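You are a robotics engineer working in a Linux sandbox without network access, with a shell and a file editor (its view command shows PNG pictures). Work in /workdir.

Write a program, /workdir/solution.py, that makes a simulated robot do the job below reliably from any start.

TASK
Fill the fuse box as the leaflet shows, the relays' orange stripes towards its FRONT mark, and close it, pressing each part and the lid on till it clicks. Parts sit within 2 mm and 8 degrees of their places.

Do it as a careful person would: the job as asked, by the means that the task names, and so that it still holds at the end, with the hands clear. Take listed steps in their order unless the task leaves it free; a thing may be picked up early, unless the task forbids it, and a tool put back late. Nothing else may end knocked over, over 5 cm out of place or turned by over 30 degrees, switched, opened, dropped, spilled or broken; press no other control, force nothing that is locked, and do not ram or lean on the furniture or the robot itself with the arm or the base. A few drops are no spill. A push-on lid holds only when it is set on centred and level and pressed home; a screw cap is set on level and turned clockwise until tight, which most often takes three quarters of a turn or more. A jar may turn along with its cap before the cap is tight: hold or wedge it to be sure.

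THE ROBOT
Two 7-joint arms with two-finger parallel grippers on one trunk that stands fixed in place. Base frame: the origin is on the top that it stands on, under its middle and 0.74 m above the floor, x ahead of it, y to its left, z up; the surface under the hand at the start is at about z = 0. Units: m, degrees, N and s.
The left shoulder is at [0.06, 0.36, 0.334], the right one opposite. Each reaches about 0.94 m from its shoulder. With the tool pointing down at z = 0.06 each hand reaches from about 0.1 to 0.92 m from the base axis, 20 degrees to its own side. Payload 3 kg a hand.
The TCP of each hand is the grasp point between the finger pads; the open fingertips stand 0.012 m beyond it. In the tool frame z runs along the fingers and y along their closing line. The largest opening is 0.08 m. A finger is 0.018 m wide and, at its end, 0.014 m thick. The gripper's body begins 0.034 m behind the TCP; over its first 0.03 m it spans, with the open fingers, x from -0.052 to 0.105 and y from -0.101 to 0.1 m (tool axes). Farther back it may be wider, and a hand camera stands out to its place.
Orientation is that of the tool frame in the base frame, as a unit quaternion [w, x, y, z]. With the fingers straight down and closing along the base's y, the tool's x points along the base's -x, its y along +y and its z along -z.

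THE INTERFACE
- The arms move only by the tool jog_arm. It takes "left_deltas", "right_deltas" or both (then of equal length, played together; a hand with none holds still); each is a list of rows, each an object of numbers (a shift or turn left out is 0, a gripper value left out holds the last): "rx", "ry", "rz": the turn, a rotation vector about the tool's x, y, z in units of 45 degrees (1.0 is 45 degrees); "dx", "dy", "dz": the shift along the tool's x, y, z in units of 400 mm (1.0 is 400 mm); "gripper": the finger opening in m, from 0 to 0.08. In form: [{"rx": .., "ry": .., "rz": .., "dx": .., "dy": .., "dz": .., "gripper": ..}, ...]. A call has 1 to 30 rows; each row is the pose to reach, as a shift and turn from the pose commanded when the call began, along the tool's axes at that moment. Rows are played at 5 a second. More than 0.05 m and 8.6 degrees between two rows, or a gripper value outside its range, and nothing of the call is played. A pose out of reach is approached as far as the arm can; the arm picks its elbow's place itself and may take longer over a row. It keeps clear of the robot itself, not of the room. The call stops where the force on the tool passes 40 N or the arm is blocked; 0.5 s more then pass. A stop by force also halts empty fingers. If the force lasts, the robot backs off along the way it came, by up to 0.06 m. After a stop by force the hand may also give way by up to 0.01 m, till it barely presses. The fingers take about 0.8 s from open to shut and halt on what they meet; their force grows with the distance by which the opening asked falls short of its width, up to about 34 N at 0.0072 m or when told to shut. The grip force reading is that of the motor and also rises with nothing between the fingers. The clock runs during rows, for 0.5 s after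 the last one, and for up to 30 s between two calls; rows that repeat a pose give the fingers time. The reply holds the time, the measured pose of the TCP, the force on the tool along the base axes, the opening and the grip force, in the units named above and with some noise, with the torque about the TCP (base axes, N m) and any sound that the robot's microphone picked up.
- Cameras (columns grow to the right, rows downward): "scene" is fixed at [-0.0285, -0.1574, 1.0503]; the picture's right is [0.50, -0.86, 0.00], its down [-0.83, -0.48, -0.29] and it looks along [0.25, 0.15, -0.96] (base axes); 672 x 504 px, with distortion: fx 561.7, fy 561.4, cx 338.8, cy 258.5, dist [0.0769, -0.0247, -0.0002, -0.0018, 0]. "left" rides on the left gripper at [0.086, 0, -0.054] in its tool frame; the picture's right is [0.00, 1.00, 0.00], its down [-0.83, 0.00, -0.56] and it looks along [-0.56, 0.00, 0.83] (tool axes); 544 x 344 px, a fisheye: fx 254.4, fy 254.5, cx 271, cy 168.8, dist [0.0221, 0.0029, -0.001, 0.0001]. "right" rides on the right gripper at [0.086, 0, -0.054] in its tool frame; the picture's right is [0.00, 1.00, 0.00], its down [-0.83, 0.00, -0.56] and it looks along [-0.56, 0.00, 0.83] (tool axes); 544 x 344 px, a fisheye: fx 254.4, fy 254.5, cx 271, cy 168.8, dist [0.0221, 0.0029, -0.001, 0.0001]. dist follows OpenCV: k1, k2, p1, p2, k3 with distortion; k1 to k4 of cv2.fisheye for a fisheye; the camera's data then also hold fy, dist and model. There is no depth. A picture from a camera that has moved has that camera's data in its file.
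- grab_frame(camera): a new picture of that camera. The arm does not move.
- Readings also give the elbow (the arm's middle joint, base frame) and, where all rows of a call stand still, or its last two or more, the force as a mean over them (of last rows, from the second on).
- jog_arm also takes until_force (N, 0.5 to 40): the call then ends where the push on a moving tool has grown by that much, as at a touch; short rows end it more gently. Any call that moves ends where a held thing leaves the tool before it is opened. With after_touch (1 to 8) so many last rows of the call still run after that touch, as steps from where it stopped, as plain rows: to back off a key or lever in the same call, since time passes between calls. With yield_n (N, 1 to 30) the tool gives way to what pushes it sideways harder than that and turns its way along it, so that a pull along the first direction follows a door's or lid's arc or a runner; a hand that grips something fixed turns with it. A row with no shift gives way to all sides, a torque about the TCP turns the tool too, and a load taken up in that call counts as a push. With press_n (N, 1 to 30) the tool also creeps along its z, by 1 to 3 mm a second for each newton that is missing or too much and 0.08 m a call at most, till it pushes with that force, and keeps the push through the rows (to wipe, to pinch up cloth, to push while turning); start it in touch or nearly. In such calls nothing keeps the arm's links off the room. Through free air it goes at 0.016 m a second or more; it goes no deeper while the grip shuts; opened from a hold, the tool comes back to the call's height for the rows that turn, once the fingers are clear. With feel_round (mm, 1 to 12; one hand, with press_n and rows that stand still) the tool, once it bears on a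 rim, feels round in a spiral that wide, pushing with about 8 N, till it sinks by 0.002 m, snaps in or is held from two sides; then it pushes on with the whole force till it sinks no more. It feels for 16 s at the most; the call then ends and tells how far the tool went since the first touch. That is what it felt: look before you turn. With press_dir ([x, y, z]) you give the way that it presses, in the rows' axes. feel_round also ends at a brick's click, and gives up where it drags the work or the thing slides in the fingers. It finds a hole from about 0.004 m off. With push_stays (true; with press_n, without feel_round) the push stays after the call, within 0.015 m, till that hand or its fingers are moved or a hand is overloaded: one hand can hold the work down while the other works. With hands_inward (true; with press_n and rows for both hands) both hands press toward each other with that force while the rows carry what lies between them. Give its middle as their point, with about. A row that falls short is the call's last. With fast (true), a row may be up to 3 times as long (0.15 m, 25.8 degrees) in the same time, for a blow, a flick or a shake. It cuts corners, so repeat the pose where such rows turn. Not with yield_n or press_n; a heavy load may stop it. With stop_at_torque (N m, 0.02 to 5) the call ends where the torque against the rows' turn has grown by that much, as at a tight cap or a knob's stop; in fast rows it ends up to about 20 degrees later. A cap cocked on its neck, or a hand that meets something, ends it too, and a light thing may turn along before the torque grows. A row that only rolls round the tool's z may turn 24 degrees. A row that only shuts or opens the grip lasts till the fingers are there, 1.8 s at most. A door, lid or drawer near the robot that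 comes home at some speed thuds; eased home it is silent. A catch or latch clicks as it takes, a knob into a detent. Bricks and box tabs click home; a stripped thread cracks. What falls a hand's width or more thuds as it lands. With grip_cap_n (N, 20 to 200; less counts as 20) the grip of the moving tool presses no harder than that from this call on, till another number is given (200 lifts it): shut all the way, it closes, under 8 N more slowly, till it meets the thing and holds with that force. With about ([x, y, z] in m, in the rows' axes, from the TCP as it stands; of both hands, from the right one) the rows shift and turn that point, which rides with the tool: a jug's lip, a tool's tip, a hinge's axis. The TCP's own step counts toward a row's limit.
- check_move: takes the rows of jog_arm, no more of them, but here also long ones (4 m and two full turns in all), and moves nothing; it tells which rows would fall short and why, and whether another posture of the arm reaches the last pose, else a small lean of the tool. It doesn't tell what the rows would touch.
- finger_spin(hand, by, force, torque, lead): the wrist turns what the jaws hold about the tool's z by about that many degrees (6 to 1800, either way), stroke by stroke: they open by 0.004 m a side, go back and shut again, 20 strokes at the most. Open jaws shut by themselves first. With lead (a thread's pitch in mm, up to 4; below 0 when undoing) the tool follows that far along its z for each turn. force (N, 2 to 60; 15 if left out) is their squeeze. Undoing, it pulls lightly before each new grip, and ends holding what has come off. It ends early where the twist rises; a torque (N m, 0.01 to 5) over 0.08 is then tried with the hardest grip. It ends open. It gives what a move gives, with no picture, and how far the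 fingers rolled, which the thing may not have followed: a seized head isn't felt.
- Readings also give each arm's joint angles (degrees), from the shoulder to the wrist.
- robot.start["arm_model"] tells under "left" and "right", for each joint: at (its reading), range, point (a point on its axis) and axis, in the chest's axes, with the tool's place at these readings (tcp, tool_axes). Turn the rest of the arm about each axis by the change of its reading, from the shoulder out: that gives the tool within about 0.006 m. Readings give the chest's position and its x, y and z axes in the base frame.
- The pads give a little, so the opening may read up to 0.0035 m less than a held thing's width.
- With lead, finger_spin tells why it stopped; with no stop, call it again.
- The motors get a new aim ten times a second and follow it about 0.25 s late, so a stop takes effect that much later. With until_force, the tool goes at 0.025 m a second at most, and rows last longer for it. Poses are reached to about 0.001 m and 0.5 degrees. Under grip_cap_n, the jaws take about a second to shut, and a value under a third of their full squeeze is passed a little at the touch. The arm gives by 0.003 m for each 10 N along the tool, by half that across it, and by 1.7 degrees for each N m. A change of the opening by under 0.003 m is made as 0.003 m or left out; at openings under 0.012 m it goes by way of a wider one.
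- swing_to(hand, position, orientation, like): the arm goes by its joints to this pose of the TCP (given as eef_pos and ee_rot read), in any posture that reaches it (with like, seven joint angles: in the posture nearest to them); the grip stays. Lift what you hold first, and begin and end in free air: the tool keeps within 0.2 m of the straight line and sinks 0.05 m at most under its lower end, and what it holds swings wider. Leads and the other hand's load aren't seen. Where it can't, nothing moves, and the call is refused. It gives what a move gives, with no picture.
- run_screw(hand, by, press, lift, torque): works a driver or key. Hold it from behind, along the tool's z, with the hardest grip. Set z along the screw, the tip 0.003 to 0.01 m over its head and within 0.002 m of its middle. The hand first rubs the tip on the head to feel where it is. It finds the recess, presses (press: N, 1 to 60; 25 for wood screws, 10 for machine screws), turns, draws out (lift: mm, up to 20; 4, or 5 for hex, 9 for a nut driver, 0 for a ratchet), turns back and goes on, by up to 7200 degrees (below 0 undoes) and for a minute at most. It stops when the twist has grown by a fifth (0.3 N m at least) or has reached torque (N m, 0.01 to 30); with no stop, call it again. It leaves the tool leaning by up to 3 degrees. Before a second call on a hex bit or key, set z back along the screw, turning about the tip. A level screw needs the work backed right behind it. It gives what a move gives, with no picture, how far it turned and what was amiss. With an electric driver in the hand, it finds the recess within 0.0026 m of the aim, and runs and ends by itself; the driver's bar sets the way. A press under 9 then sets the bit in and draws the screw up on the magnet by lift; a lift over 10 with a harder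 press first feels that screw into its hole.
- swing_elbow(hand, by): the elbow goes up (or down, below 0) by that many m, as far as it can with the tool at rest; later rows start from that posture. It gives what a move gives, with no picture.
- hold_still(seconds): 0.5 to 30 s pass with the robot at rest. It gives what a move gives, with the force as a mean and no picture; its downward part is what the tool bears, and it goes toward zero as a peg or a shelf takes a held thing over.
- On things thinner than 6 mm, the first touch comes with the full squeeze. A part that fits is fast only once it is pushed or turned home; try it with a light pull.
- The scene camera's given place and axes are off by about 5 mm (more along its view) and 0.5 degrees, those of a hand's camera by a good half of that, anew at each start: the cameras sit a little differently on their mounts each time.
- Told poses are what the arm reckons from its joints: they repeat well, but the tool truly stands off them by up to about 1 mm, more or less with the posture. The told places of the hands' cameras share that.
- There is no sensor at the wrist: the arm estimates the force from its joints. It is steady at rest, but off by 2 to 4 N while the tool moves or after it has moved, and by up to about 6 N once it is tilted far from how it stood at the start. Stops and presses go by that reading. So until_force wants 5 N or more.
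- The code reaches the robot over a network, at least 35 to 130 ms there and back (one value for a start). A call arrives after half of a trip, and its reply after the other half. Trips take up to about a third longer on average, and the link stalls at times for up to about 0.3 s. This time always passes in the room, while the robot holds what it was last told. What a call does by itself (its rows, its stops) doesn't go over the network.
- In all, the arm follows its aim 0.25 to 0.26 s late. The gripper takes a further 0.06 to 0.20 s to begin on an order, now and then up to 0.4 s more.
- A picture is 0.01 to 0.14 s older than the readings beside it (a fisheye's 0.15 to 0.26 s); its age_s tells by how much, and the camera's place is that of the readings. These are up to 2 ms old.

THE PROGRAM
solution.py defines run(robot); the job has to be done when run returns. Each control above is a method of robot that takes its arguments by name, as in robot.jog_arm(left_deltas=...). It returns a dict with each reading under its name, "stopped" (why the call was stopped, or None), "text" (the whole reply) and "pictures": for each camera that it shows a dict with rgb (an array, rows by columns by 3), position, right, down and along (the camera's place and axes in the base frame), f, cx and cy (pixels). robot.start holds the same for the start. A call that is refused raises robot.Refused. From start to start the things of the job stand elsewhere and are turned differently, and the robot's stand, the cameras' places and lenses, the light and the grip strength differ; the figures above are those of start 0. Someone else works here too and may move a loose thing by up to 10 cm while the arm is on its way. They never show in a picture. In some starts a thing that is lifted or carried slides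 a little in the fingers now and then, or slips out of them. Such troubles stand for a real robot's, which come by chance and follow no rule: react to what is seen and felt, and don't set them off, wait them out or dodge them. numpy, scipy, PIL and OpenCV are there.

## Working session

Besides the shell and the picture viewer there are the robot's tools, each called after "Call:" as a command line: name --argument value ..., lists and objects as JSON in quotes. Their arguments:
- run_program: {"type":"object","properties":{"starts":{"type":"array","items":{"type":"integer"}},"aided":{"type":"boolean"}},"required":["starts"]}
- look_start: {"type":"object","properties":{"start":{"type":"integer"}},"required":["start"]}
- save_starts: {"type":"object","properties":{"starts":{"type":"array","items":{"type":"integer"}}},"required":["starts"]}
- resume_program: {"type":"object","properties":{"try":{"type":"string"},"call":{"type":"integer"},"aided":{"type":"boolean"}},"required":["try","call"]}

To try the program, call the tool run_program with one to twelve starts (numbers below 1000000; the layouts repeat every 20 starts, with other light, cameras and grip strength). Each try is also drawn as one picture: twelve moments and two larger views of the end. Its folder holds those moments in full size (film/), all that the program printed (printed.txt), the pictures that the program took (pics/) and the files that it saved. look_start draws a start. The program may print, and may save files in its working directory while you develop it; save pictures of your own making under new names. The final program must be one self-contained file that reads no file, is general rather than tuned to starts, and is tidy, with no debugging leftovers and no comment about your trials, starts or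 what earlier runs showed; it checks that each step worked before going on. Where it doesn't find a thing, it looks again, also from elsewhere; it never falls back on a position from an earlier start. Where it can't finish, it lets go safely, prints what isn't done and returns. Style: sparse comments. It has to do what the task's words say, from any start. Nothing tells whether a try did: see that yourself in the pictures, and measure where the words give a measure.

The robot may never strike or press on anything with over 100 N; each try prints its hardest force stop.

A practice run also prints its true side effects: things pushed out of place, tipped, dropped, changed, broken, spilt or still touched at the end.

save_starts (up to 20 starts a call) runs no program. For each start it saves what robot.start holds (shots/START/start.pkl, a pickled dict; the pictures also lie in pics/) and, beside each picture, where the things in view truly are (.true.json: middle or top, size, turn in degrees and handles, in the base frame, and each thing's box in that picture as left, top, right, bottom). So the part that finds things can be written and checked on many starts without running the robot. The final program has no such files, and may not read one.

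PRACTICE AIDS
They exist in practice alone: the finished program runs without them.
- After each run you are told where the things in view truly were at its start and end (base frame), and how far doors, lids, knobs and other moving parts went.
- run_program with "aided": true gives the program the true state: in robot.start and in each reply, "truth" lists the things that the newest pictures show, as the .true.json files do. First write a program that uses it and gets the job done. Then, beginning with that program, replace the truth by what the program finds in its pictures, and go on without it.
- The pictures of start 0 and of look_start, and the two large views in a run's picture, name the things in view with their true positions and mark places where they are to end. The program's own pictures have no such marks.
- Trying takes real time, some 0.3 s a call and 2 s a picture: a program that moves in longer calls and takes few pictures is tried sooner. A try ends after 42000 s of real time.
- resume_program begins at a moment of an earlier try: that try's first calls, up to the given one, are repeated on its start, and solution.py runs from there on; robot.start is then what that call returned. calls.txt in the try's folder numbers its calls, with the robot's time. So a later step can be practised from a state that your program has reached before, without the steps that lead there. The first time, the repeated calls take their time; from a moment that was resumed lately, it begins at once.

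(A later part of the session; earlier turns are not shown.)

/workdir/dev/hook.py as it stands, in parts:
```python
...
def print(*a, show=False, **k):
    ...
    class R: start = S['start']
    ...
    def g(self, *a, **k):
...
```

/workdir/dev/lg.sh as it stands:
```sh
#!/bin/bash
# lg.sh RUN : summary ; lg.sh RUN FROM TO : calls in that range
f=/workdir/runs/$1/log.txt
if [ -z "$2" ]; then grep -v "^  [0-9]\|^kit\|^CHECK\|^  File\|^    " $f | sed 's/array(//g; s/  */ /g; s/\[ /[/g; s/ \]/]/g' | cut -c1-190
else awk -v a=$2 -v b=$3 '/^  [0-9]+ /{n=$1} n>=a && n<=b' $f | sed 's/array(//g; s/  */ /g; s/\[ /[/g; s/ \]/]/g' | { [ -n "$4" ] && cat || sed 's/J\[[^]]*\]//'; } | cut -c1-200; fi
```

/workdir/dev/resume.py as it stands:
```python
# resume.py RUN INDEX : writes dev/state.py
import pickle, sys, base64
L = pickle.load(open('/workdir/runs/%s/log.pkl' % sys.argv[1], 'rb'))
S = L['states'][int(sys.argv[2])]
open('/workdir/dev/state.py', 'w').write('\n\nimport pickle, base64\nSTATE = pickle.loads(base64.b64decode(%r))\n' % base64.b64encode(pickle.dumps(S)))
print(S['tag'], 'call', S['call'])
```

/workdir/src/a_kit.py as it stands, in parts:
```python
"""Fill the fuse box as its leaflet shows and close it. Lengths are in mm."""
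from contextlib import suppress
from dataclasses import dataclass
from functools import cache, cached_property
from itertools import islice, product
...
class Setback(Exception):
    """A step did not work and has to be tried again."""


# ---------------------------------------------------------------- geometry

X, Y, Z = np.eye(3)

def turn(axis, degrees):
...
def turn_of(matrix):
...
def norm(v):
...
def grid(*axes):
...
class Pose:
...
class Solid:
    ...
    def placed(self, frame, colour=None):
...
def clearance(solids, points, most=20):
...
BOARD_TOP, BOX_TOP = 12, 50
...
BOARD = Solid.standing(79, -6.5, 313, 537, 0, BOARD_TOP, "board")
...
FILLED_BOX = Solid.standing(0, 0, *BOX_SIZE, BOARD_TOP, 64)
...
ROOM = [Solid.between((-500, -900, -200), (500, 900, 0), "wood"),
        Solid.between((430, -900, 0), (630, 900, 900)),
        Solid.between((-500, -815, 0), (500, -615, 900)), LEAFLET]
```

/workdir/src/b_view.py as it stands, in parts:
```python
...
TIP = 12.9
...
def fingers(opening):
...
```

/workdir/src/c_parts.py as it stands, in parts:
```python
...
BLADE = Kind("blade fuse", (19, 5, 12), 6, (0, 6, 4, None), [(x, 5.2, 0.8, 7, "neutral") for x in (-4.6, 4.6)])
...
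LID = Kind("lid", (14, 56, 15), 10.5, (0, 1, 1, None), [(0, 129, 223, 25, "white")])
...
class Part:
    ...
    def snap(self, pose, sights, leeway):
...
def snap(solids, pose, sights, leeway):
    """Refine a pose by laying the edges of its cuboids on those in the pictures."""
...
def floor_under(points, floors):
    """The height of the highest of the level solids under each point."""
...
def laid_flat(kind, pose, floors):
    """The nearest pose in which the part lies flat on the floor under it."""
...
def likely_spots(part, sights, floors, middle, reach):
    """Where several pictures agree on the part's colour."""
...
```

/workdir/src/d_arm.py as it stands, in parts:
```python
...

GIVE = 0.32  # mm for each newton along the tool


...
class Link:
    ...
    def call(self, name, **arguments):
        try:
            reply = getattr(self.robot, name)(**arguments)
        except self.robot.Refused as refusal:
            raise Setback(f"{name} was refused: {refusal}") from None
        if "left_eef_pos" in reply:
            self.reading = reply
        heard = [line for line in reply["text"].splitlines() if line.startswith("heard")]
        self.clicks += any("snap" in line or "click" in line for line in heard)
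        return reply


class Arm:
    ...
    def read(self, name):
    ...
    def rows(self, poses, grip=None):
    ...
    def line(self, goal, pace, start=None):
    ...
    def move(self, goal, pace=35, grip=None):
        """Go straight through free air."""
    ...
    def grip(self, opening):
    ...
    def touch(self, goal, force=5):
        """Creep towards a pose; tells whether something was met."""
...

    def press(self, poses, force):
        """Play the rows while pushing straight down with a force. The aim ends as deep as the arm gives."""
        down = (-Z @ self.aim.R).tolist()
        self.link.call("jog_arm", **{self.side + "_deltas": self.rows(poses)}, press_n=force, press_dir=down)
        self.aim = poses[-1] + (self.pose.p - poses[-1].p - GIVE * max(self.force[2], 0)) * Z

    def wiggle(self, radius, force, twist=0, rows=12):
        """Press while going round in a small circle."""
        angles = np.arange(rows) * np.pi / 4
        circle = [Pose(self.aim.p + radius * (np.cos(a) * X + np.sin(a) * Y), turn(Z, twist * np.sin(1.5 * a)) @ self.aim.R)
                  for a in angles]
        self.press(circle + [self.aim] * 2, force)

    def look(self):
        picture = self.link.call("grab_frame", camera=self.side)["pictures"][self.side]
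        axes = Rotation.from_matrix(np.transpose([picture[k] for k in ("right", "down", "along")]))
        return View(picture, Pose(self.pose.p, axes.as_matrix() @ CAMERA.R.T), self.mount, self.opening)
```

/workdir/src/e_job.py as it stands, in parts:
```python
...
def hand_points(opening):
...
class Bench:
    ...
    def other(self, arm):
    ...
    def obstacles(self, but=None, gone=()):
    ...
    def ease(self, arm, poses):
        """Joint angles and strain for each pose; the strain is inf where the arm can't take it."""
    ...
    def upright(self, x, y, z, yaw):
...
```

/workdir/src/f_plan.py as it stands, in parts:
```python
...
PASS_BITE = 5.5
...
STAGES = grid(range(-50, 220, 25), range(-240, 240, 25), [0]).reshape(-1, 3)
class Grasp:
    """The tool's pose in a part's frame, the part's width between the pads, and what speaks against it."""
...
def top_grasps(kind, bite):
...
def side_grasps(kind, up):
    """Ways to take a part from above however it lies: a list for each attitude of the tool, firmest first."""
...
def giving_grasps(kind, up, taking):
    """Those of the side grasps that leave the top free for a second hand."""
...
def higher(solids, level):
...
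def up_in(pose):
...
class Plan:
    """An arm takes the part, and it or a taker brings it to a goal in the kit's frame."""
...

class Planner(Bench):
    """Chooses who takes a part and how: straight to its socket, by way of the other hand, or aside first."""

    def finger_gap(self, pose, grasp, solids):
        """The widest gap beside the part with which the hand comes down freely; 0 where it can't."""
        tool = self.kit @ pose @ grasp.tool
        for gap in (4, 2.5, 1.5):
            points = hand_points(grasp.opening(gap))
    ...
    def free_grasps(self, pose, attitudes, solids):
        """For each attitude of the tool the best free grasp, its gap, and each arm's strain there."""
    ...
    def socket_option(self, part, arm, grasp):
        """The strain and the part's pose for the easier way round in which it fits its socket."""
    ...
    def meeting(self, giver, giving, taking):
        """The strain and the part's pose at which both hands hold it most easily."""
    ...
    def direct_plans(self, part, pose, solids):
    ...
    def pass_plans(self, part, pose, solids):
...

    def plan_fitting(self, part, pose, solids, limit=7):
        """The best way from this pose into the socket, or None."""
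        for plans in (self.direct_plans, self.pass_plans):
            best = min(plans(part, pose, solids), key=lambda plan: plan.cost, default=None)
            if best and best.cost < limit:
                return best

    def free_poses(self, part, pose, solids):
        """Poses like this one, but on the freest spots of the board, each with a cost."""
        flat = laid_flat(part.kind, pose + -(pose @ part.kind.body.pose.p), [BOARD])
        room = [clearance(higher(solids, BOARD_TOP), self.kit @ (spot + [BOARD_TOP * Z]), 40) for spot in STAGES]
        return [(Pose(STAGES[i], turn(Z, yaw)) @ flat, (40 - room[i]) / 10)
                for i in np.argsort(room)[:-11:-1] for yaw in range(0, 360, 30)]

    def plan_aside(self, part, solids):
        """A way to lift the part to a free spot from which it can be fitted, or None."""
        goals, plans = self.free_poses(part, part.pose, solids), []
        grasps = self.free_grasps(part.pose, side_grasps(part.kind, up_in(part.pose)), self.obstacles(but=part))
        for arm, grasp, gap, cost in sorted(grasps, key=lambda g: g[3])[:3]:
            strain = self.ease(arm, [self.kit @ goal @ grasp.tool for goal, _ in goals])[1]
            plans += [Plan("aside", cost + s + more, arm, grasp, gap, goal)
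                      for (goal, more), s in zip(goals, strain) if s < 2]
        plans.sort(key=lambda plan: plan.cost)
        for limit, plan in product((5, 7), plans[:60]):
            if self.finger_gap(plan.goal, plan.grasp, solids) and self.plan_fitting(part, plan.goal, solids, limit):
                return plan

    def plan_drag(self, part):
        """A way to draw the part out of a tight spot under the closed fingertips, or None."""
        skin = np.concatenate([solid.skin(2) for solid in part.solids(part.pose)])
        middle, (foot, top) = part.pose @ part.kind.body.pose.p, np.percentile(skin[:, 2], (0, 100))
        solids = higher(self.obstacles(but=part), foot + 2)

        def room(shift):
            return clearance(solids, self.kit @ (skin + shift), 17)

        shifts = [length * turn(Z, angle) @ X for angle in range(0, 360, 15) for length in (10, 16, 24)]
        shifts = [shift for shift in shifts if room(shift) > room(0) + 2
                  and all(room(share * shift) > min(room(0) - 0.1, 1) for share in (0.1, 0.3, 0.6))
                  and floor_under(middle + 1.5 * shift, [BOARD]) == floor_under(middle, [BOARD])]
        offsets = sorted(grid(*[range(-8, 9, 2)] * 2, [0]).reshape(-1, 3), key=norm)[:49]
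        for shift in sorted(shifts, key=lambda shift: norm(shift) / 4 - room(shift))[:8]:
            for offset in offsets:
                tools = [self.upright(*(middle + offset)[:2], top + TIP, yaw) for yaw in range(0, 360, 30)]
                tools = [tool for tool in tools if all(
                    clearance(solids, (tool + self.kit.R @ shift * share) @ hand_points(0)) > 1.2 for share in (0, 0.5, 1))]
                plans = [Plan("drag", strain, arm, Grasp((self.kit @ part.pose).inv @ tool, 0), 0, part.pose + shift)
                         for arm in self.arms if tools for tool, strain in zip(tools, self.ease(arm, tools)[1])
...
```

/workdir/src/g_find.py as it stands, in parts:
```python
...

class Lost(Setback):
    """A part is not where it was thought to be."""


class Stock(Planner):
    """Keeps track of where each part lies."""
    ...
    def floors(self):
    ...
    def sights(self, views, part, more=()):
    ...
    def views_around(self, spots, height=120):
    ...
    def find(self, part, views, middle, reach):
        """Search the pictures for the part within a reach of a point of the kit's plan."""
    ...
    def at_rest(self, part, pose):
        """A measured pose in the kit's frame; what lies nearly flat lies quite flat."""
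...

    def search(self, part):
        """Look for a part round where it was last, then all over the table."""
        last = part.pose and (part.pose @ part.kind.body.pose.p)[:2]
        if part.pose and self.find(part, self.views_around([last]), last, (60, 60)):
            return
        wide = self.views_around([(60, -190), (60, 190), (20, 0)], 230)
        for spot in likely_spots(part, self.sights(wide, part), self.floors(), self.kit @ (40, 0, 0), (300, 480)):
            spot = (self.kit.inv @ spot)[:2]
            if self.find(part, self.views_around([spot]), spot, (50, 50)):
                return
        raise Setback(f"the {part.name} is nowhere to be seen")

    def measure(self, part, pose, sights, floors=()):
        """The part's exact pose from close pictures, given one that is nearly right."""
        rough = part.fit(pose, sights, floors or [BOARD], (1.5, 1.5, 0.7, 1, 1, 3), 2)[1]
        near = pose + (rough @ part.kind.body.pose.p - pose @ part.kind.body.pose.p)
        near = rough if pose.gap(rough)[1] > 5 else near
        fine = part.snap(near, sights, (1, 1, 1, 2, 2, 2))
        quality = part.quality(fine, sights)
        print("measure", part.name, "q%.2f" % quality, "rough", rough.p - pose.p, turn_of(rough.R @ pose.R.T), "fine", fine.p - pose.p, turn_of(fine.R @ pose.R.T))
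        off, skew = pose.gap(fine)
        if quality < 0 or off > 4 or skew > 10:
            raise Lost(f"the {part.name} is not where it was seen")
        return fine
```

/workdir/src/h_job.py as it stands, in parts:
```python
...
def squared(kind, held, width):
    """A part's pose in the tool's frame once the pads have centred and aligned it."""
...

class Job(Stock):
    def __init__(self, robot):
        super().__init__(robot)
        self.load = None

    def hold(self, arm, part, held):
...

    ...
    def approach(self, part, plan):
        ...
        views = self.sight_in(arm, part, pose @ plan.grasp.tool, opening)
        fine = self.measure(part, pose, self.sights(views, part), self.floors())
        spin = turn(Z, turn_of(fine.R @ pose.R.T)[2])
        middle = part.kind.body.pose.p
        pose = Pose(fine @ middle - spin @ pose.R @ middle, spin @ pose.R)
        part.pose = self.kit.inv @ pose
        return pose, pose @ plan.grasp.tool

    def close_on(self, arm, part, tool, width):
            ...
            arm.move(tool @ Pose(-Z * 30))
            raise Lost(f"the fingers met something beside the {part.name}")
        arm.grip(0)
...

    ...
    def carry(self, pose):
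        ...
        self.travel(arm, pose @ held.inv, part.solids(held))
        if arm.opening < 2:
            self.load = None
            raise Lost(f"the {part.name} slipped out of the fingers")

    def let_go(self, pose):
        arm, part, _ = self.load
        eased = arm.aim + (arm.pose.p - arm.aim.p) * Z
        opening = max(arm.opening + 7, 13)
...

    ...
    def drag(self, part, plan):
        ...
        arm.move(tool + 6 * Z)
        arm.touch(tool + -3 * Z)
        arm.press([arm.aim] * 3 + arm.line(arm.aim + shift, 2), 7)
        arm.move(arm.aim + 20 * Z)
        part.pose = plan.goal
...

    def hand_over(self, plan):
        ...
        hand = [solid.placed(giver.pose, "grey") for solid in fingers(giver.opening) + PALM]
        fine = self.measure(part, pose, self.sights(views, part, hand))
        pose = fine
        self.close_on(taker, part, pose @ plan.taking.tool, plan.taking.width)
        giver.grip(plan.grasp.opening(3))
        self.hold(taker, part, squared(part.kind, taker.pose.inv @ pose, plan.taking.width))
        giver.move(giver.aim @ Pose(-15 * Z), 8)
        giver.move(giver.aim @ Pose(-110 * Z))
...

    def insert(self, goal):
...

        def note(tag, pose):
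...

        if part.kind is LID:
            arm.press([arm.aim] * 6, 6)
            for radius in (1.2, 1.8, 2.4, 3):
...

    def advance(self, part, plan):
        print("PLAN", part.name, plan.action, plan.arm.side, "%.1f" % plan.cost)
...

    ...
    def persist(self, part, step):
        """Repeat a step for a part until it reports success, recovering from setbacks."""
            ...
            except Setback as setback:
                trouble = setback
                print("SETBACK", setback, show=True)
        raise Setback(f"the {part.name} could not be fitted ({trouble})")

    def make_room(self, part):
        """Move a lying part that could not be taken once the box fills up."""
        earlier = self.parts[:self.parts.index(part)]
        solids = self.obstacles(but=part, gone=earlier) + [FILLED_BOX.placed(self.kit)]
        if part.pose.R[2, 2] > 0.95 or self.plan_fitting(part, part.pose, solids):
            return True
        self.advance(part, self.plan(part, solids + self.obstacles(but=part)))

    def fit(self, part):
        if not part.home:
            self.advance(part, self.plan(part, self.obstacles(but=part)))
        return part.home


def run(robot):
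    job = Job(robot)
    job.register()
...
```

```bash
cd /workdir && dev/lg.sh 020_start114 181 187 J; dev/lg.sh 020_start114 70 80; dev/lg.sh 020_start114 98 106
```

```text
 181 381s r jog11 p[268.5 -155.6 73.] r[0.1 15.2 -1.] F[0 0 0] w12.6 J[22 0 22 166 24 26 21] 
 182 382s r jog2 p[268.4 -155.7 72.9] r[0. 15.2 -1.] F[0 -1 0] w3.6 J[22 0 22 167 24 26 22] 
held [-5.73 0. 21.11] [-0. -0.17 0.]
 183 383s r jog5 p[268.2 -155.3 91.4] r[0. 15.2 -0.9] F[0 -1 -4] w3.6 J[22 -4 22 167 24 31 22] 
CHECK 8 hand_over call 183
 184 385s r jog6 p[268.6 -155.4 147.1] r[0. 15.2 -1.] F[-2 0 -2] w0.0 J[22 -18 21 167 24 44 23] stopped in row 6 (right hand): the held thing left the tool; the commanded pose is now the measured one 
SETBACK the right hand was stopped on its way
 185 387s r jog5 p[276.8 -155.9 175.7] r[0.1 15.2 -1.] F[-2 -1 -2] w0.0 J[21 -22 20 165 22 50 23] 
 186 392s r jog16 p[505.4 176.3 97.] r[0. 15.2 -0.9] F[0 -1 -2] w0.0 J[34 50 18 79 -3 63 50] 
 187 393s r jog6 p[505.1 175.5 45.1] r[0. 15.2 -1.] F[0 0 -1] w0.0 J[35 55 17 78 -3 59 49] 
SETBACK the blue blade fuse slipped out of the fingers
Traceback (most recent call last):
 File "solution.py", line 1580, in run
 try: _run(robot)
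 File "solution.py", line 1497, in run
 job.persist(part, job.fit)
 File "solution.py", line 1462, in persist
 raise Setback(f"the {part.name} could not be fitted ({trouble})")
<run_path>.Setback: the blue blade fuse could not be fitted (the blue blade fuse slipped out of the fingers)

real 501 cpu 45 views 42
 70 view 22
measure blue blade fuse q0.84 rough [0.17 0.19 0.68] [-0.97 -0.8 1.72] fine [0.36 0.09 -0.17] [-1.41 1.1 0.59]
 71 159s l jog2 p[370.9 -302.5 34.9] r[0.1 0.3 -89.4] F[0 0 1] w0.0  
 72 161s l jog7 p[370.9 -303. 30.1] r[0. 0.1 -89.4] F[0 0 2] w0.0  stopped in row 7 (left hand): the force on the tool changed by as much as was asked; the commanded pose now li 
 73 165s l jog16 p[393.7 -298.3 29.9] r[-0.1 0. -89.4] F[-3 -3 7] w0.0  
 74 166s l jog2 p[394. -296.8 45.] r[0. 0.1 -89.4] F[0 -1 0] w0.0  
 75 167s l jog2 p[394.1 -296.8 48.1] r[0. 0.1 -89.4] F[0 0 -1] w0.0  
 76 169s l jog6 p[393.5 -296.7 89.5] r[0. 0.1 -89.4] F[1 0 -2] w0.0  
 77 170s l jog2 p[392.8 -295.7 120.8] r[-0.1 -0.1 -90.3] F[0 -1 0] w79.0  
 78 view 23
 79 174s l jog17 p[392.8 -296.4 120.6] r[-0.2 -0.3 -0.2] F[2 1 0] w79.6  
 80 view 24
 98 212s l jog2 p[393.4 -296.7 40.3] r[0. 0. -60.7] F[1 -1 0] w27.4  
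 99 215s l jog11 p[393.5 -296.7 25.4] r[0. 0. -60.7] F[0 0 2] w27.4  stopped in row 11 (left hand): the force on the tool changed by as much as was asked; the commanded pose now l 
 100 216s l jog2 p[393.5 -296.7 25.4] r[0. 0. -60.7] F[0 0 2] w17.6  
held [6.21 -0. 12.12] [-0. 0. -0.]
 101 218s l jog5 p[393.1 -296.5 43.3] r[0. 0. -60.7] F[0 1 -2] w17.6  
 102 219s l jog6 p[393.7 -296.6 90.8] r[0. 0. -60.7] F[0 0 -1] w17.6  
 103 223s l jog17 p[481.5 150.4 90.4] r[-0.1 0. 27.9] F[0 -1 0] w17.6  
 104 225s l jog6 p[481.6 149.6 38.4] r[-0.1 0. 27.8] F[0 1 2] w17.6  
 105 228s l jog10 p[481.8 149.7 24.9] r[-0.1 0. 27.8] F[1 1 2] w17.6  
 106 230s l jog7 p[481.3 149.8 42.7] r[-0.1 0. 27.8] F[1 1 -2] w24.6  
CHECK 3 advance blue blade fuse call 106
PLAN blue blade fuse pass right 3.6
```

```bash
cd /workdir && python - <<'E'
s=open('src/a_kit.py').read()
s=s.replace("from contextlib","import time\nfrom contextlib")
s=s.replace('''    """A step did not work and has to be tried again."""
''','''    """A step did not work and has to be tried again."""


class Slipped(Setback):
    """What was held has left the fingers."""
''')
open('src/a_kit.py','w').write(s)

s=open('src/d_arm.py').read()
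s=s.replace('''GIVE = 0.32  # mm for each newton along the tool
''','''GIVE, SPRAWL = 0.33, 0.1  # mm per newton that a pressing hand yields upwards, and away from its shoulder
''')
s=s.replace('''        self.clicks += any("snap" in line or "click" in line for line in heard)
''','''        self.clicks += any("snap" in line or "click" in line for line in heard)
        if "left the tool" in (reply.get("stopped") or ""):
            raise Slipped("a part slipped out of the fingers")
''')
a=s.index("    def press("); b=s.index("    def look(")
s=s[:a]+'''    def press(self, poses, force):
        """Push straight down with a force while following the poses in the plane."""
        outwards = (self.aim.p - self.chain.points[0]) * (1, 1, 0)
        lean = -SPRAWL * max(force - 4, 0) * outwards / norm(outwards)
        poses = [pose + lean + (self.aim.p - pose.p) * Z for pose in poses]
        self.link.call("jog_arm", **{self.side + "_deltas": self.rows(poses)},
                       press_n=force, press_dir=(-Z @ self.aim.R).tolist())
        self.aim = poses[-1] + (self.pose.p - poses[-1].p - GIVE * force) * Z

    def wiggle(self, spot, force, radius, twist=0):
        """Press while going round in a small circle."""
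        circle = [Pose(spot.p + radius * turn(Z, angle) @ X, turn(Z, twist * np.sin(angle / 35)) @ spot.R)
                  for angle in range(0, 540, 45)]
        self.press(circle + [spot] * 3, force)

'''+s[b:]
s=s.replace('''        picture = self.link.call("grab_frame"''','''        time.sleep(0.4)  # the picture lags behind the readings
        picture = self.link.call("grab_frame"''')
open('src/d_arm.py','w').write(s)

s=open('src/f_plan.py').read()
a=s.index("    def free_poses(")
s=s[:a]+'''    def free_poses(self, part, pose, solids):
        """Poses like this one, but on the freest spots of the board, each with a cost."""
        flat = laid_flat(part.kind, pose + -(pose @ part.kind.body.pose.p), [BOARD])
        standing = higher(solids, BOARD_TOP)
        room = [clearance(standing, self.kit @ (spot + [BOARD_TOP * Z]), 40) for spot in STAGES]
        return [(Pose(STAGES[i], turn(Z, yaw)) @ flat, (40 - room[i]) / 15)
                for i in np.argsort(room)[:-25:-1] for yaw in range(0, 360, 30)]

    def plan_aside(self, part, now, later):
        """A way to lift the part to a free spot from which it can be fitted later, or None."""
        kind, plans = part.kind, []
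        goals = self.free_poses(part, part.pose, later)
        grasps = self.free_grasps(part.pose, side_grasps(kind, up_in(part.pose)), now)
        for arm, grasp, gap, cost in sorted(grasps, key=lambda g: g[3])[:3]:
            strain = self.ease(arm, [self.kit @ goal @ grasp.tool for goal, _ in goals])[1]
            plans += [Plan("aside", cost + s + more, arm, grasp, gap, goal)
                      for (goal, more), s in zip(goals, strain) if s < 2]
        up = up_in(goals[0][0])
        onward = top_grasps(kind, kind.bite) if up[2] > 0.9 else [
            alike[0] for taking in top_grasps(kind, PASS_BITE) for alike in giving_grasps(kind, up, taking)]
        roomy = (plan for plan in sorted(plans, key=lambda plan: plan.cost)
                 if self.finger_gap(plan.goal, plan.grasp, later) > 2
                 and any(self.finger_gap(plan.goal, grasp, later) > 2 for grasp in onward))
        for plan in islice(roomy, 30):
            if following := self.plan_fitting(part, plan.goal, later):
                plan.cost += following.cost
                yield plan

    def plan_drag(self, part, solids):
        """A way to draw the part out of a tight spot under the closed fingertips, or None."""
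        skin = np.concatenate([solid.skin(2) for solid in part.solids(part.pose)])
        middle, (foot, top) = part.pose @ part.kind.body.pose.p, np.percentile(skin[:, 2], (0, 100))
        solids = higher(solids, foot + 2)

        def room(shift):
            return clearance(solids, self.kit @ (skin + shift), 17)

        def free(tool, shift):
            return all(clearance(solids, (tool + self.kit.R @ shift * share) @ hand_points(0)) > 1.2
                       for share in (0, 0.5, 1))

        shifts = [length * turn(Z, angle) @ X for angle in range(0, 360, 15) for length in (10, 16, 24, 34)]
        shifts = [shift for shift in shifts if room(shift) > room(0) + 2
                  and all(room(share * shift) > min(room(0) - 0.1, 1) for share in (0.1, 0.3, 0.5, 0.7))
                  and floor_under(middle + 1.5 * shift, [BOARD]) == floor_under(middle, [BOARD])]
        offsets = sorted(grid(*[range(-8, 9, 2)] * 2, [0]).reshape(-1, 3), key=norm)[:49]
        for shift, offset in product(sorted(shifts, key=lambda shift: norm(shift) / 6 - room(shift))[:8], offsets):
            tools = [self.upright(*(middle + offset)[:2], top + TIP, yaw) for yaw in range(0, 360, 30)]
            tools = [tool for tool in tools if free(tool, shift)]
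            plans = [Plan("drag", strain, arm, Grasp((self.kit @ part.pose).inv @ tool, 0), 0, part.pose + shift)
                     for arm in self.arms if tools for tool, strain in zip(tools, self.ease(arm, tools)[1]) if strain < 1]
            if plans:
                return cheapest(plans)
'''
s=s.replace('''        for plan in islice(roomy, 30):
            if following := self.plan_fitting(part, plan.goal, later):
                plan.cost += following.cost
                yield plan
''','''        workable = (replace(plan, cost=plan.cost + following.cost) for plan in islice(roomy, 40)
                    if (following := self.plan_fitting(part, plan.goal, later)))
        return cheapest(islice(workable, 5))
''')
s=s.replace('''    def plan_fitting(self, part, pose, solids, limit=7):
        """The best way from this pose into the socket, or None."""
        for plans in (self.direct_plans, self.pass_plans):
            best = min(plans(part, pose, solids), key=lambda plan: plan.cost, default=None)
            if best and best.cost < limit:
                return best
''','''    def plan_fitting(self, part, pose, solids):
        """The best way from this pose into the socket, or None."""
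        return cheapest(self.direct_plans(part, pose, solids), 5) or cheapest(self.pass_plans(part, pose, solids), 7)
''')
s=s.replace('''class Planner(Bench):''','''def cheapest(plans, limit=np.inf):
    return min((plan for plan in plans if plan.cost < limit), key=lambda plan: plan.cost, default=None)


class Planner(Bench):''')
open('src/f_plan.py','w').write(s)
s=open('src/a_kit.py').read()
s=s.replace("import dataclass\n","import dataclass, replace\n")
open('src/a_kit.py','w').write(s)

s=open('src/g_find.py').read()
s=s.replace('''class Lost(Setback):
    """A part is not where it was thought to be."""


''','')
a=s.index("    def search(")
s=s[:a]+'''    def search(self, part):
        """Look for a part round where it was last, then all over the table."""
        if part.pose:
            last = (part.pose @ part.kind.body.pose.p)[:2]
            views = self.views_around([last])
            with suppress(Setback):
                part.pose = self.at_rest(part, self.measure(part, self.kit @ part.pose, self.sights(views, part), 0.45))
                return
            if self.find(part, views, last, (70, 70)):
                return
        wide = self.views_around([(60, -190), (60, 190), (20, 0)], 230)
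        for spot in likely_spots(part, self.sights(wide, part), self.floors(), self.kit @ (40, 0, 0), (300, 480)):
            spot = (self.kit.inv @ spot)[:2]
            if self.find(part, self.views_around([spot]), spot, (50, 50)):
                return
        raise Setback(f"the {part.name} is nowhere to be seen")

    def measure(self, part, pose, sights, least=0.2):
        """The part's exact pose from close pictures, given one that is nearly right."""
        middle = part.kind.body.pose.p
        rough = part.fit(pose, sights, ROOM[:1], (1.5, 1.5, 0.7, 1, 1, 3), 2)[1]
        near = rough if pose.gap(rough)[1] > 6 else pose + (rough @ middle - pose @ middle)
        fine = part.snap(near, sights, (1, 1, 1, 2, 2, 2))
        quality = part.quality(fine, sights)
        print("measure", part.name, "q%.2f" % quality, "rough", (rough.p - pose.p).round(1), turn_of(rough.R @ pose.R.T).round(1), "fine", (fine.p - pose.p).round(1), turn_of(fine.R @ pose.R.T).round(1))
        off, skew = pose.gap(fine)
        if quality < least or off > 4.5 or skew > 12:
            raise Setback(f"the {part.name} is not where it was seen")
        return fine
'''
open('src/g_find.py','w').write(s)

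s=open('src/h_job.py').read()
s=s.replace("raise Lost(","raise Setback(")
s=s.replace("self.sights(views, part), self.floors())","self.sights(views, part))")
s=s.replace('''        spin = turn(Z, turn_of(fine.R @ pose.R.T)[2])
        middle = part.kind.body.pose.p
        pose = Pose(fine @ middle - spin @ pose.R @ middle, spin @ pose.R)
''','''        pose = turned_to(part.kind, fine, turn(Z, turn_of(fine.R @ pose.R.T)[2]) @ pose.R)
''')
s=s.replace('''class Job(Stock):''','''def turned_to(kind, pose, R):
    """The pose with its body's middle in the same place, but in another attitude."""
    return Pose(pose @ kind.body.pose.p - R @ kind.body.pose.p, R)


class Job(Stock):''')
s=s.replace('''        if arm.opening < 2:
            self.load = None
            raise Setback(f"the {part.name} slipped out of the fingers")
''','''        if arm.opening < 2:
            raise Slipped(f"the {part.name} slipped out of the fingers")
''')
s=s.replace("eased = arm.aim + (arm.pose.p - arm.aim.p) * Z","eased = Pose(arm.pose.p, arm.aim.R)")
s=s.replace('''        arm.touch(tool + -3 * Z)
        arm.press([arm.aim] * 3 + arm.line(arm.aim + shift, 2), 7)
''','''        arm.touch(tool + -3 * Z)
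        arm.press([tool] * 3 + arm.line(tool + shift, 2, tool), 7)
''')
s=s.replace('''        fine = self.measure(part, pose, self.sights(views, part, hand))
        pose = fine
''','''        sights, taking = self.sights(views, part, hand), plan.taking
        fine = self.measure(part, pose, sights)
        pose = fine if pose.gap(fine)[1] > 4 else turned_to(part.kind, fine, pose.R)
        flipped = pose @ Pose(R=turn(Z, 180))
        print("flip", part.quality(pose, sights), part.quality(flipped, sights))
''')
s=s.replace('''        self.hold(taker, part, squared(part.kind, taker.pose.inv @ pose, plan.taking.width))
''','''        if part.kind.keyed and part.quality(flipped, sights) > part.quality(pose, sights):
            pose = flipped
        self.hold(taker, part, squared(part.kind, taker.pose.inv @ pose, plan.taking.width))
''')
a=s.index("        if part.kind is LID:\n"); b=s.index("    def advance(")
s=s[:a]+'''        arm.press([home] * int(depth / 2.5 + 2), 7)
        if part.kind is LID:
            for radius in (1.2, 1.8, 2.4, 3):
                if note("l", home) < 2.5:
                    break
                arm.wiggle(home, 6, radius, 0.5)
        note("a", home)
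        arm.press([home] * 6, 20)
        note("b", home)
        for radius in (1.2, 2):
            if self.link.clicks == clicks:
                arm.wiggle(home, 16, radius)
                arm.press([home] * 4, 22)
                note("w", home)
        left = max(0, (arm.pose.p - home.p)[2])
        self.let_go(self.kit @ goal + left * Z)
        top = Pose(kit @ goal.p + TIP * Z, arm.aim.R)
        arm.grip(0)
        arm.move(top + (left + 2) * Z)
        arm.press([top] * 3, 10)
        arm.press([top] * 5, 28)
        for radius in (1.2, 2):
            if note("t", top) > 1 or self.link.clicks == clicks:
                arm.wiggle(top, 28, radius)
            else:
                break
        left = note("e", top)
        part.home = self.link.clicks > clicks and left < 1.2
        part.pose = goal if part.home else goal + (left + 0.7) * Z
        print("RESULT", part.name, arm.side, count, *log)
        arm.move(top + 18 * Z)

    def plan(self, part, now, later):
        plan = self.plan_aside(part, now, later) or self.plan_drag(part, now)
        if not plan:
            raise Setback(f"no way to take the {part.name}")
        return plan

'''+s[b:]
a=s.index("    def make_room("); b=s.index("def run(")
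s=s[:a]+'''    def make_room(self, part):
        """Move a lying part that could not be taken once the box fills up."""
        filled, now = [FILLED_BOX.placed(self.kit)], self.obstacles(but=part)
        later = self.obstacles(but=part, gone=self.parts[:self.parts.index(part)]) + filled
        if part.pose.R[2, 2] > 0.95 or self.plan_fitting(part, part.pose, later) or self.plan_aside(part, later, later):
            return True
        self.advance(part, self.plan(part, now, now + filled))

    def fit(self, part):
        if not part.home:
            solids = self.obstacles(but=part)
            self.advance(part, self.plan_fitting(part, part.pose, solids) or self.plan(part, solids, solids))
        return part.home


'''+s[b:]
s=s.replace('''                trouble = setback
''','''                trouble = setback
                if isinstance(setback, Slipped) and self.load:
                    arm, _, held = self.load
                    self.load, part.pose = None, self.kit.inv @ arm.pose @ held
''')
open('src/h_job.py','w').write(s)
E
python dev/resume.py 020_start114 4
cat > dev/exp3.py <<'E'


def run(robot):
    job = Job(robot)
    arm, part, held = job.load
    part.pose = Pose((175, 210, 14.5), turn(X, 90))
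    taking = top_grasps(BLADE, PASS_BITE)
    giving = min((a[0] for t in taking for a in giving_grasps(BLADE, tuple(np.round(-held.R[2]) + 0), t)), key=lambda g: sum(g.tool.gap(held.inv)))
    part.pose = None
    plans = []
    for t in taking[:2]:
        s, goal = job.socket_option(part, job.other(arm), t); m, meet = job.meeting(arm, giving, t)
        plans.append(Plan('pass', s + m, arm, giving, 4, goal, t, meet))
    plan = cheapest(plans)
    job.hand_over(plan); job.insert(plan.goal)
    for p in [part] + job.parts[11:13]: job.persist(p, job.fit)
E
./build.sh dev/state.py dev/exp3.py
```

```text
hand_over call 119
```

Call:
resume_program --try "020_start114" --call 119 --aided true

```text
start 114: the program ran to its end; ended at 464 s after 115 calls; force stops 1, the hardest at 44 N; side effects: none; picture: runs/021_start114/film.png
truly, at the start (base frame, m): black cube relay middle [0.347, 0.175, 0.031], turned -90.0 degrees; grey cube relay middle [0.417, 0.175, 0.031], turned -90.0 degrees; black cube relay middle [0.277, 0.175, 0.031], turned -90.0 degrees; blue micro relay middle [0.417, 0.108, 0.031], turned -90.0 degrees; white micro relay middle [0.277, 0.108, 0.031], turned -90.0 degrees; blue micro relay middle [0.347, 0.108, 0.031], turned -90.0 degrees; green cartridge fuse middle [0.482, -0.242, 0.023], turned -90.0 degrees; pink cartridge fuse middle [0.432, -0.22, 0.023], turned -90.0 degrees; yellow cartridge fuse middle [0.482, -0.288, 0.023], turned -90.0 degrees; blue cartridge fuse middle [0.432, -0.31, 0.023], turned -90.0 degrees; red cartridge fuse middle [0.432, -0.265, 0.023], turned -90.0 degrees; red blade fuse middle [0.352, -0.248, 0.023], turned -90.0 degrees; blue blade fuse middle [0.277, -0.284, 0.023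], turned -90.0 degrees; orange blade fuse middle [0.352, -0.32, 0.023], turned -90.0 degrees; yellow blade fuse middle [0.277, -0.212, 0.023], turned -90.0 degrees; red blade fuse middle [0.277, -0.32, 0.023], turned -90.0 degrees
truly, at the end (base frame, m): black cube relay middle [0.347, 0.175, 0.031], turned -90.0 degrees; grey cube relay middle [0.417, 0.175, 0.031], turned -90.0 degrees; black cube relay middle [0.277, 0.175, 0.031], turned -90.0 degrees; blue micro relay middle [0.417, 0.108, 0.031], turned -90.0 degrees; white micro relay middle [0.277, 0.108, 0.031], turned -90.0 degrees; blue micro relay middle [0.347, 0.108, 0.031], turned -90.0 degrees; green cartridge fuse middle [0.482, -0.242, 0.023], turned -90.0 degrees; pink cartridge fuse middle [0.432, -0.22, 0.023], turned -90.0 degrees; yellow cartridge fuse middle [0.482, -0.288, 0.023], turned -90.0 degrees; blue cartridge fuse middle [0.432, -0.31, 0.023], turned -90.0 degrees; red cartridge fuse middle [0.432, -0.265, 0.023], turned -90.0 degrees; red blade fuse middle [0.352, -0.248, 0.023], turned -90.0 degrees; blue blade fuse middle [0.268, 0.008, 0.049], turned -90.0 degrees; orange blade fuse middle [0.352, -0.32, 0.023], turned -90.0 degrees; yellow blade fuse middle [0.277, -0.212, 0.023], turned -90.0 degrees; red blade fuse middle [0.268, 0.035, 0.049], turned -90.0 degrees
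SETBACK no free way for the left hand
SETBACK swing_to was refused: it found no way there; nothing moved
real 379 cpu 8 views 17
```

```bash
cd /workdir && cat dev/lg.sh && dev/lg.sh 021_start114 | tail -80; wc -l src/*.py dev/*.py; ls
```

```text
#!/bin/bash
# lg.sh RUN : summary ; lg.sh RUN FROM TO : calls in that range
f=/workdir/runs/$1/log.txt
if [ -z "$2" ]; then grep -v "^  [0-9]\|^kit\|^CHECK\|^  File\|^    " $f | sed 's/array(//g; s/  */ /g; s/\[ /[/g; s/ \]/]/g' | cut -c1-190
else awk -v a=$2 -v b=$3 '/^  [0-9]+ /{n=$1} n>=a && n<=b' $f | sed 's/array(//g; s/  */ /g; s/\[ /[/g; s/ \]/]/g' | { [ -n "$4" ] && cat || sed 's/J\[[^]]*\]//'; } | cut -c1-200; fi
measure blue blade fuse q0.70 rough [0.5 -2.5 1.7] [1. 1. -3.2] fine [0.3 -2.2 1.2] [-2. -0.3 1.1]
flip 0.6831463546001888 0.6842603047047711
insert blue blade fuse left labels 13 [0.04 -0.23 0.24] [-0.03 0.01 -0.1] seen [-0.06 0.19 -0.25] [-0.06 0.38 0.16] q0.61
RESULT blue blade fuse left 13 a6.7 b6.0 w6.0 w5.7 t1.9 t-0.4* e-0.4*
PLAN red blade fuse fit left 1.0
SETBACK no free way for the left hand
measure red blade fuse q0.72 rough [-0.6 -0.1 -0.3] [-1.7 0.4 -0.9] fine [-0.4 -0.2 -0.] [0.1 0.2 -0.4]
PLAN red blade fuse fit left 1.0
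measure red blade fuse q0.65 rough [-0.5 -0.5 -0.9] [-1.6 0.2 1.2] fine [0. -0.6 0.1] [-0.6 0.6 0.8]
held [0.12 -0. 7.27] [-0. 0.11 0.]
insert red blade fuse left labels 5 [0.29 -0.97 0.11] [0.01 0.02 -0.01] seen [0.3 0.25 0.34] [0.08 0.99 0.21] q0.63
RESULT red blade fuse left 5 a6.0 b3.6 w2.4 w2.3 t-0.1* e-0.1*
PLAN blue blade fuse fit left 1.0
 REFUSED swing_to was refused: it found no way there; nothing moved
SETBACK swing_to was refused: it found no way there; nothing moved
measure blue blade fuse q0.78 rough [-0.7 -0.8 0.2] [2. 0.1 0.6] fine [-0.5 -0.5 -0.1] [0.1 0.1 -0.4]
PLAN blue blade fuse fit left 1.0
measure blue blade fuse q0.66 rough [-1.8 0.1 -0.4] [-3. -0.8 0.5] fine [-0.6 -0.3 0.3] [0.6 -2.6 0.8]
held [-0.48 0. 7.3] [0. -0.11 0.]
insert blue blade fuse left labels 9 [-0.19 -0.48 -0.06] [0.01 0. -0.09] seen [-0.18 0.19 -0.22] [-0.13 0.45 0.14] q0.64
RESULT blue blade fuse left 9 a6.1 b4.4 w0.8 w0.7 t-0.2* e-0.2*
real 379 cpu 8 views 17
   157 src/a_kit.py
   164 src/b_view.py
   321 src/c_parts.py
   186 src/d_arm.py
   140 src/e_job.py
   207 src/f_plan.py
   101 src/g_find.py
   243 src/h_job.py
    60 dev/ba.py
    46 dev/ba2.py
    42 dev/base.py
    16 dev/collect.py
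    65 dev/edge.py
    30 dev/exp1.py
    32 dev/exp2.py
    16 dev/exp3.py
    87 dev/hook.py
    35 dev/kin.py
    49 dev/load.py
    11 dev/loose.py
    37 dev/plantest.py
    44 dev/ptest.py
     6 dev/resume.py
     9 dev/show.py
     4 dev/state.py
    31 dev/vis.py
  2139 total
build.sh
crop.py
dev
pics
runs
sheet.py
shots
solution.py
src
start0
t.py
t2.py
v.png
v1.png
v2.png
```

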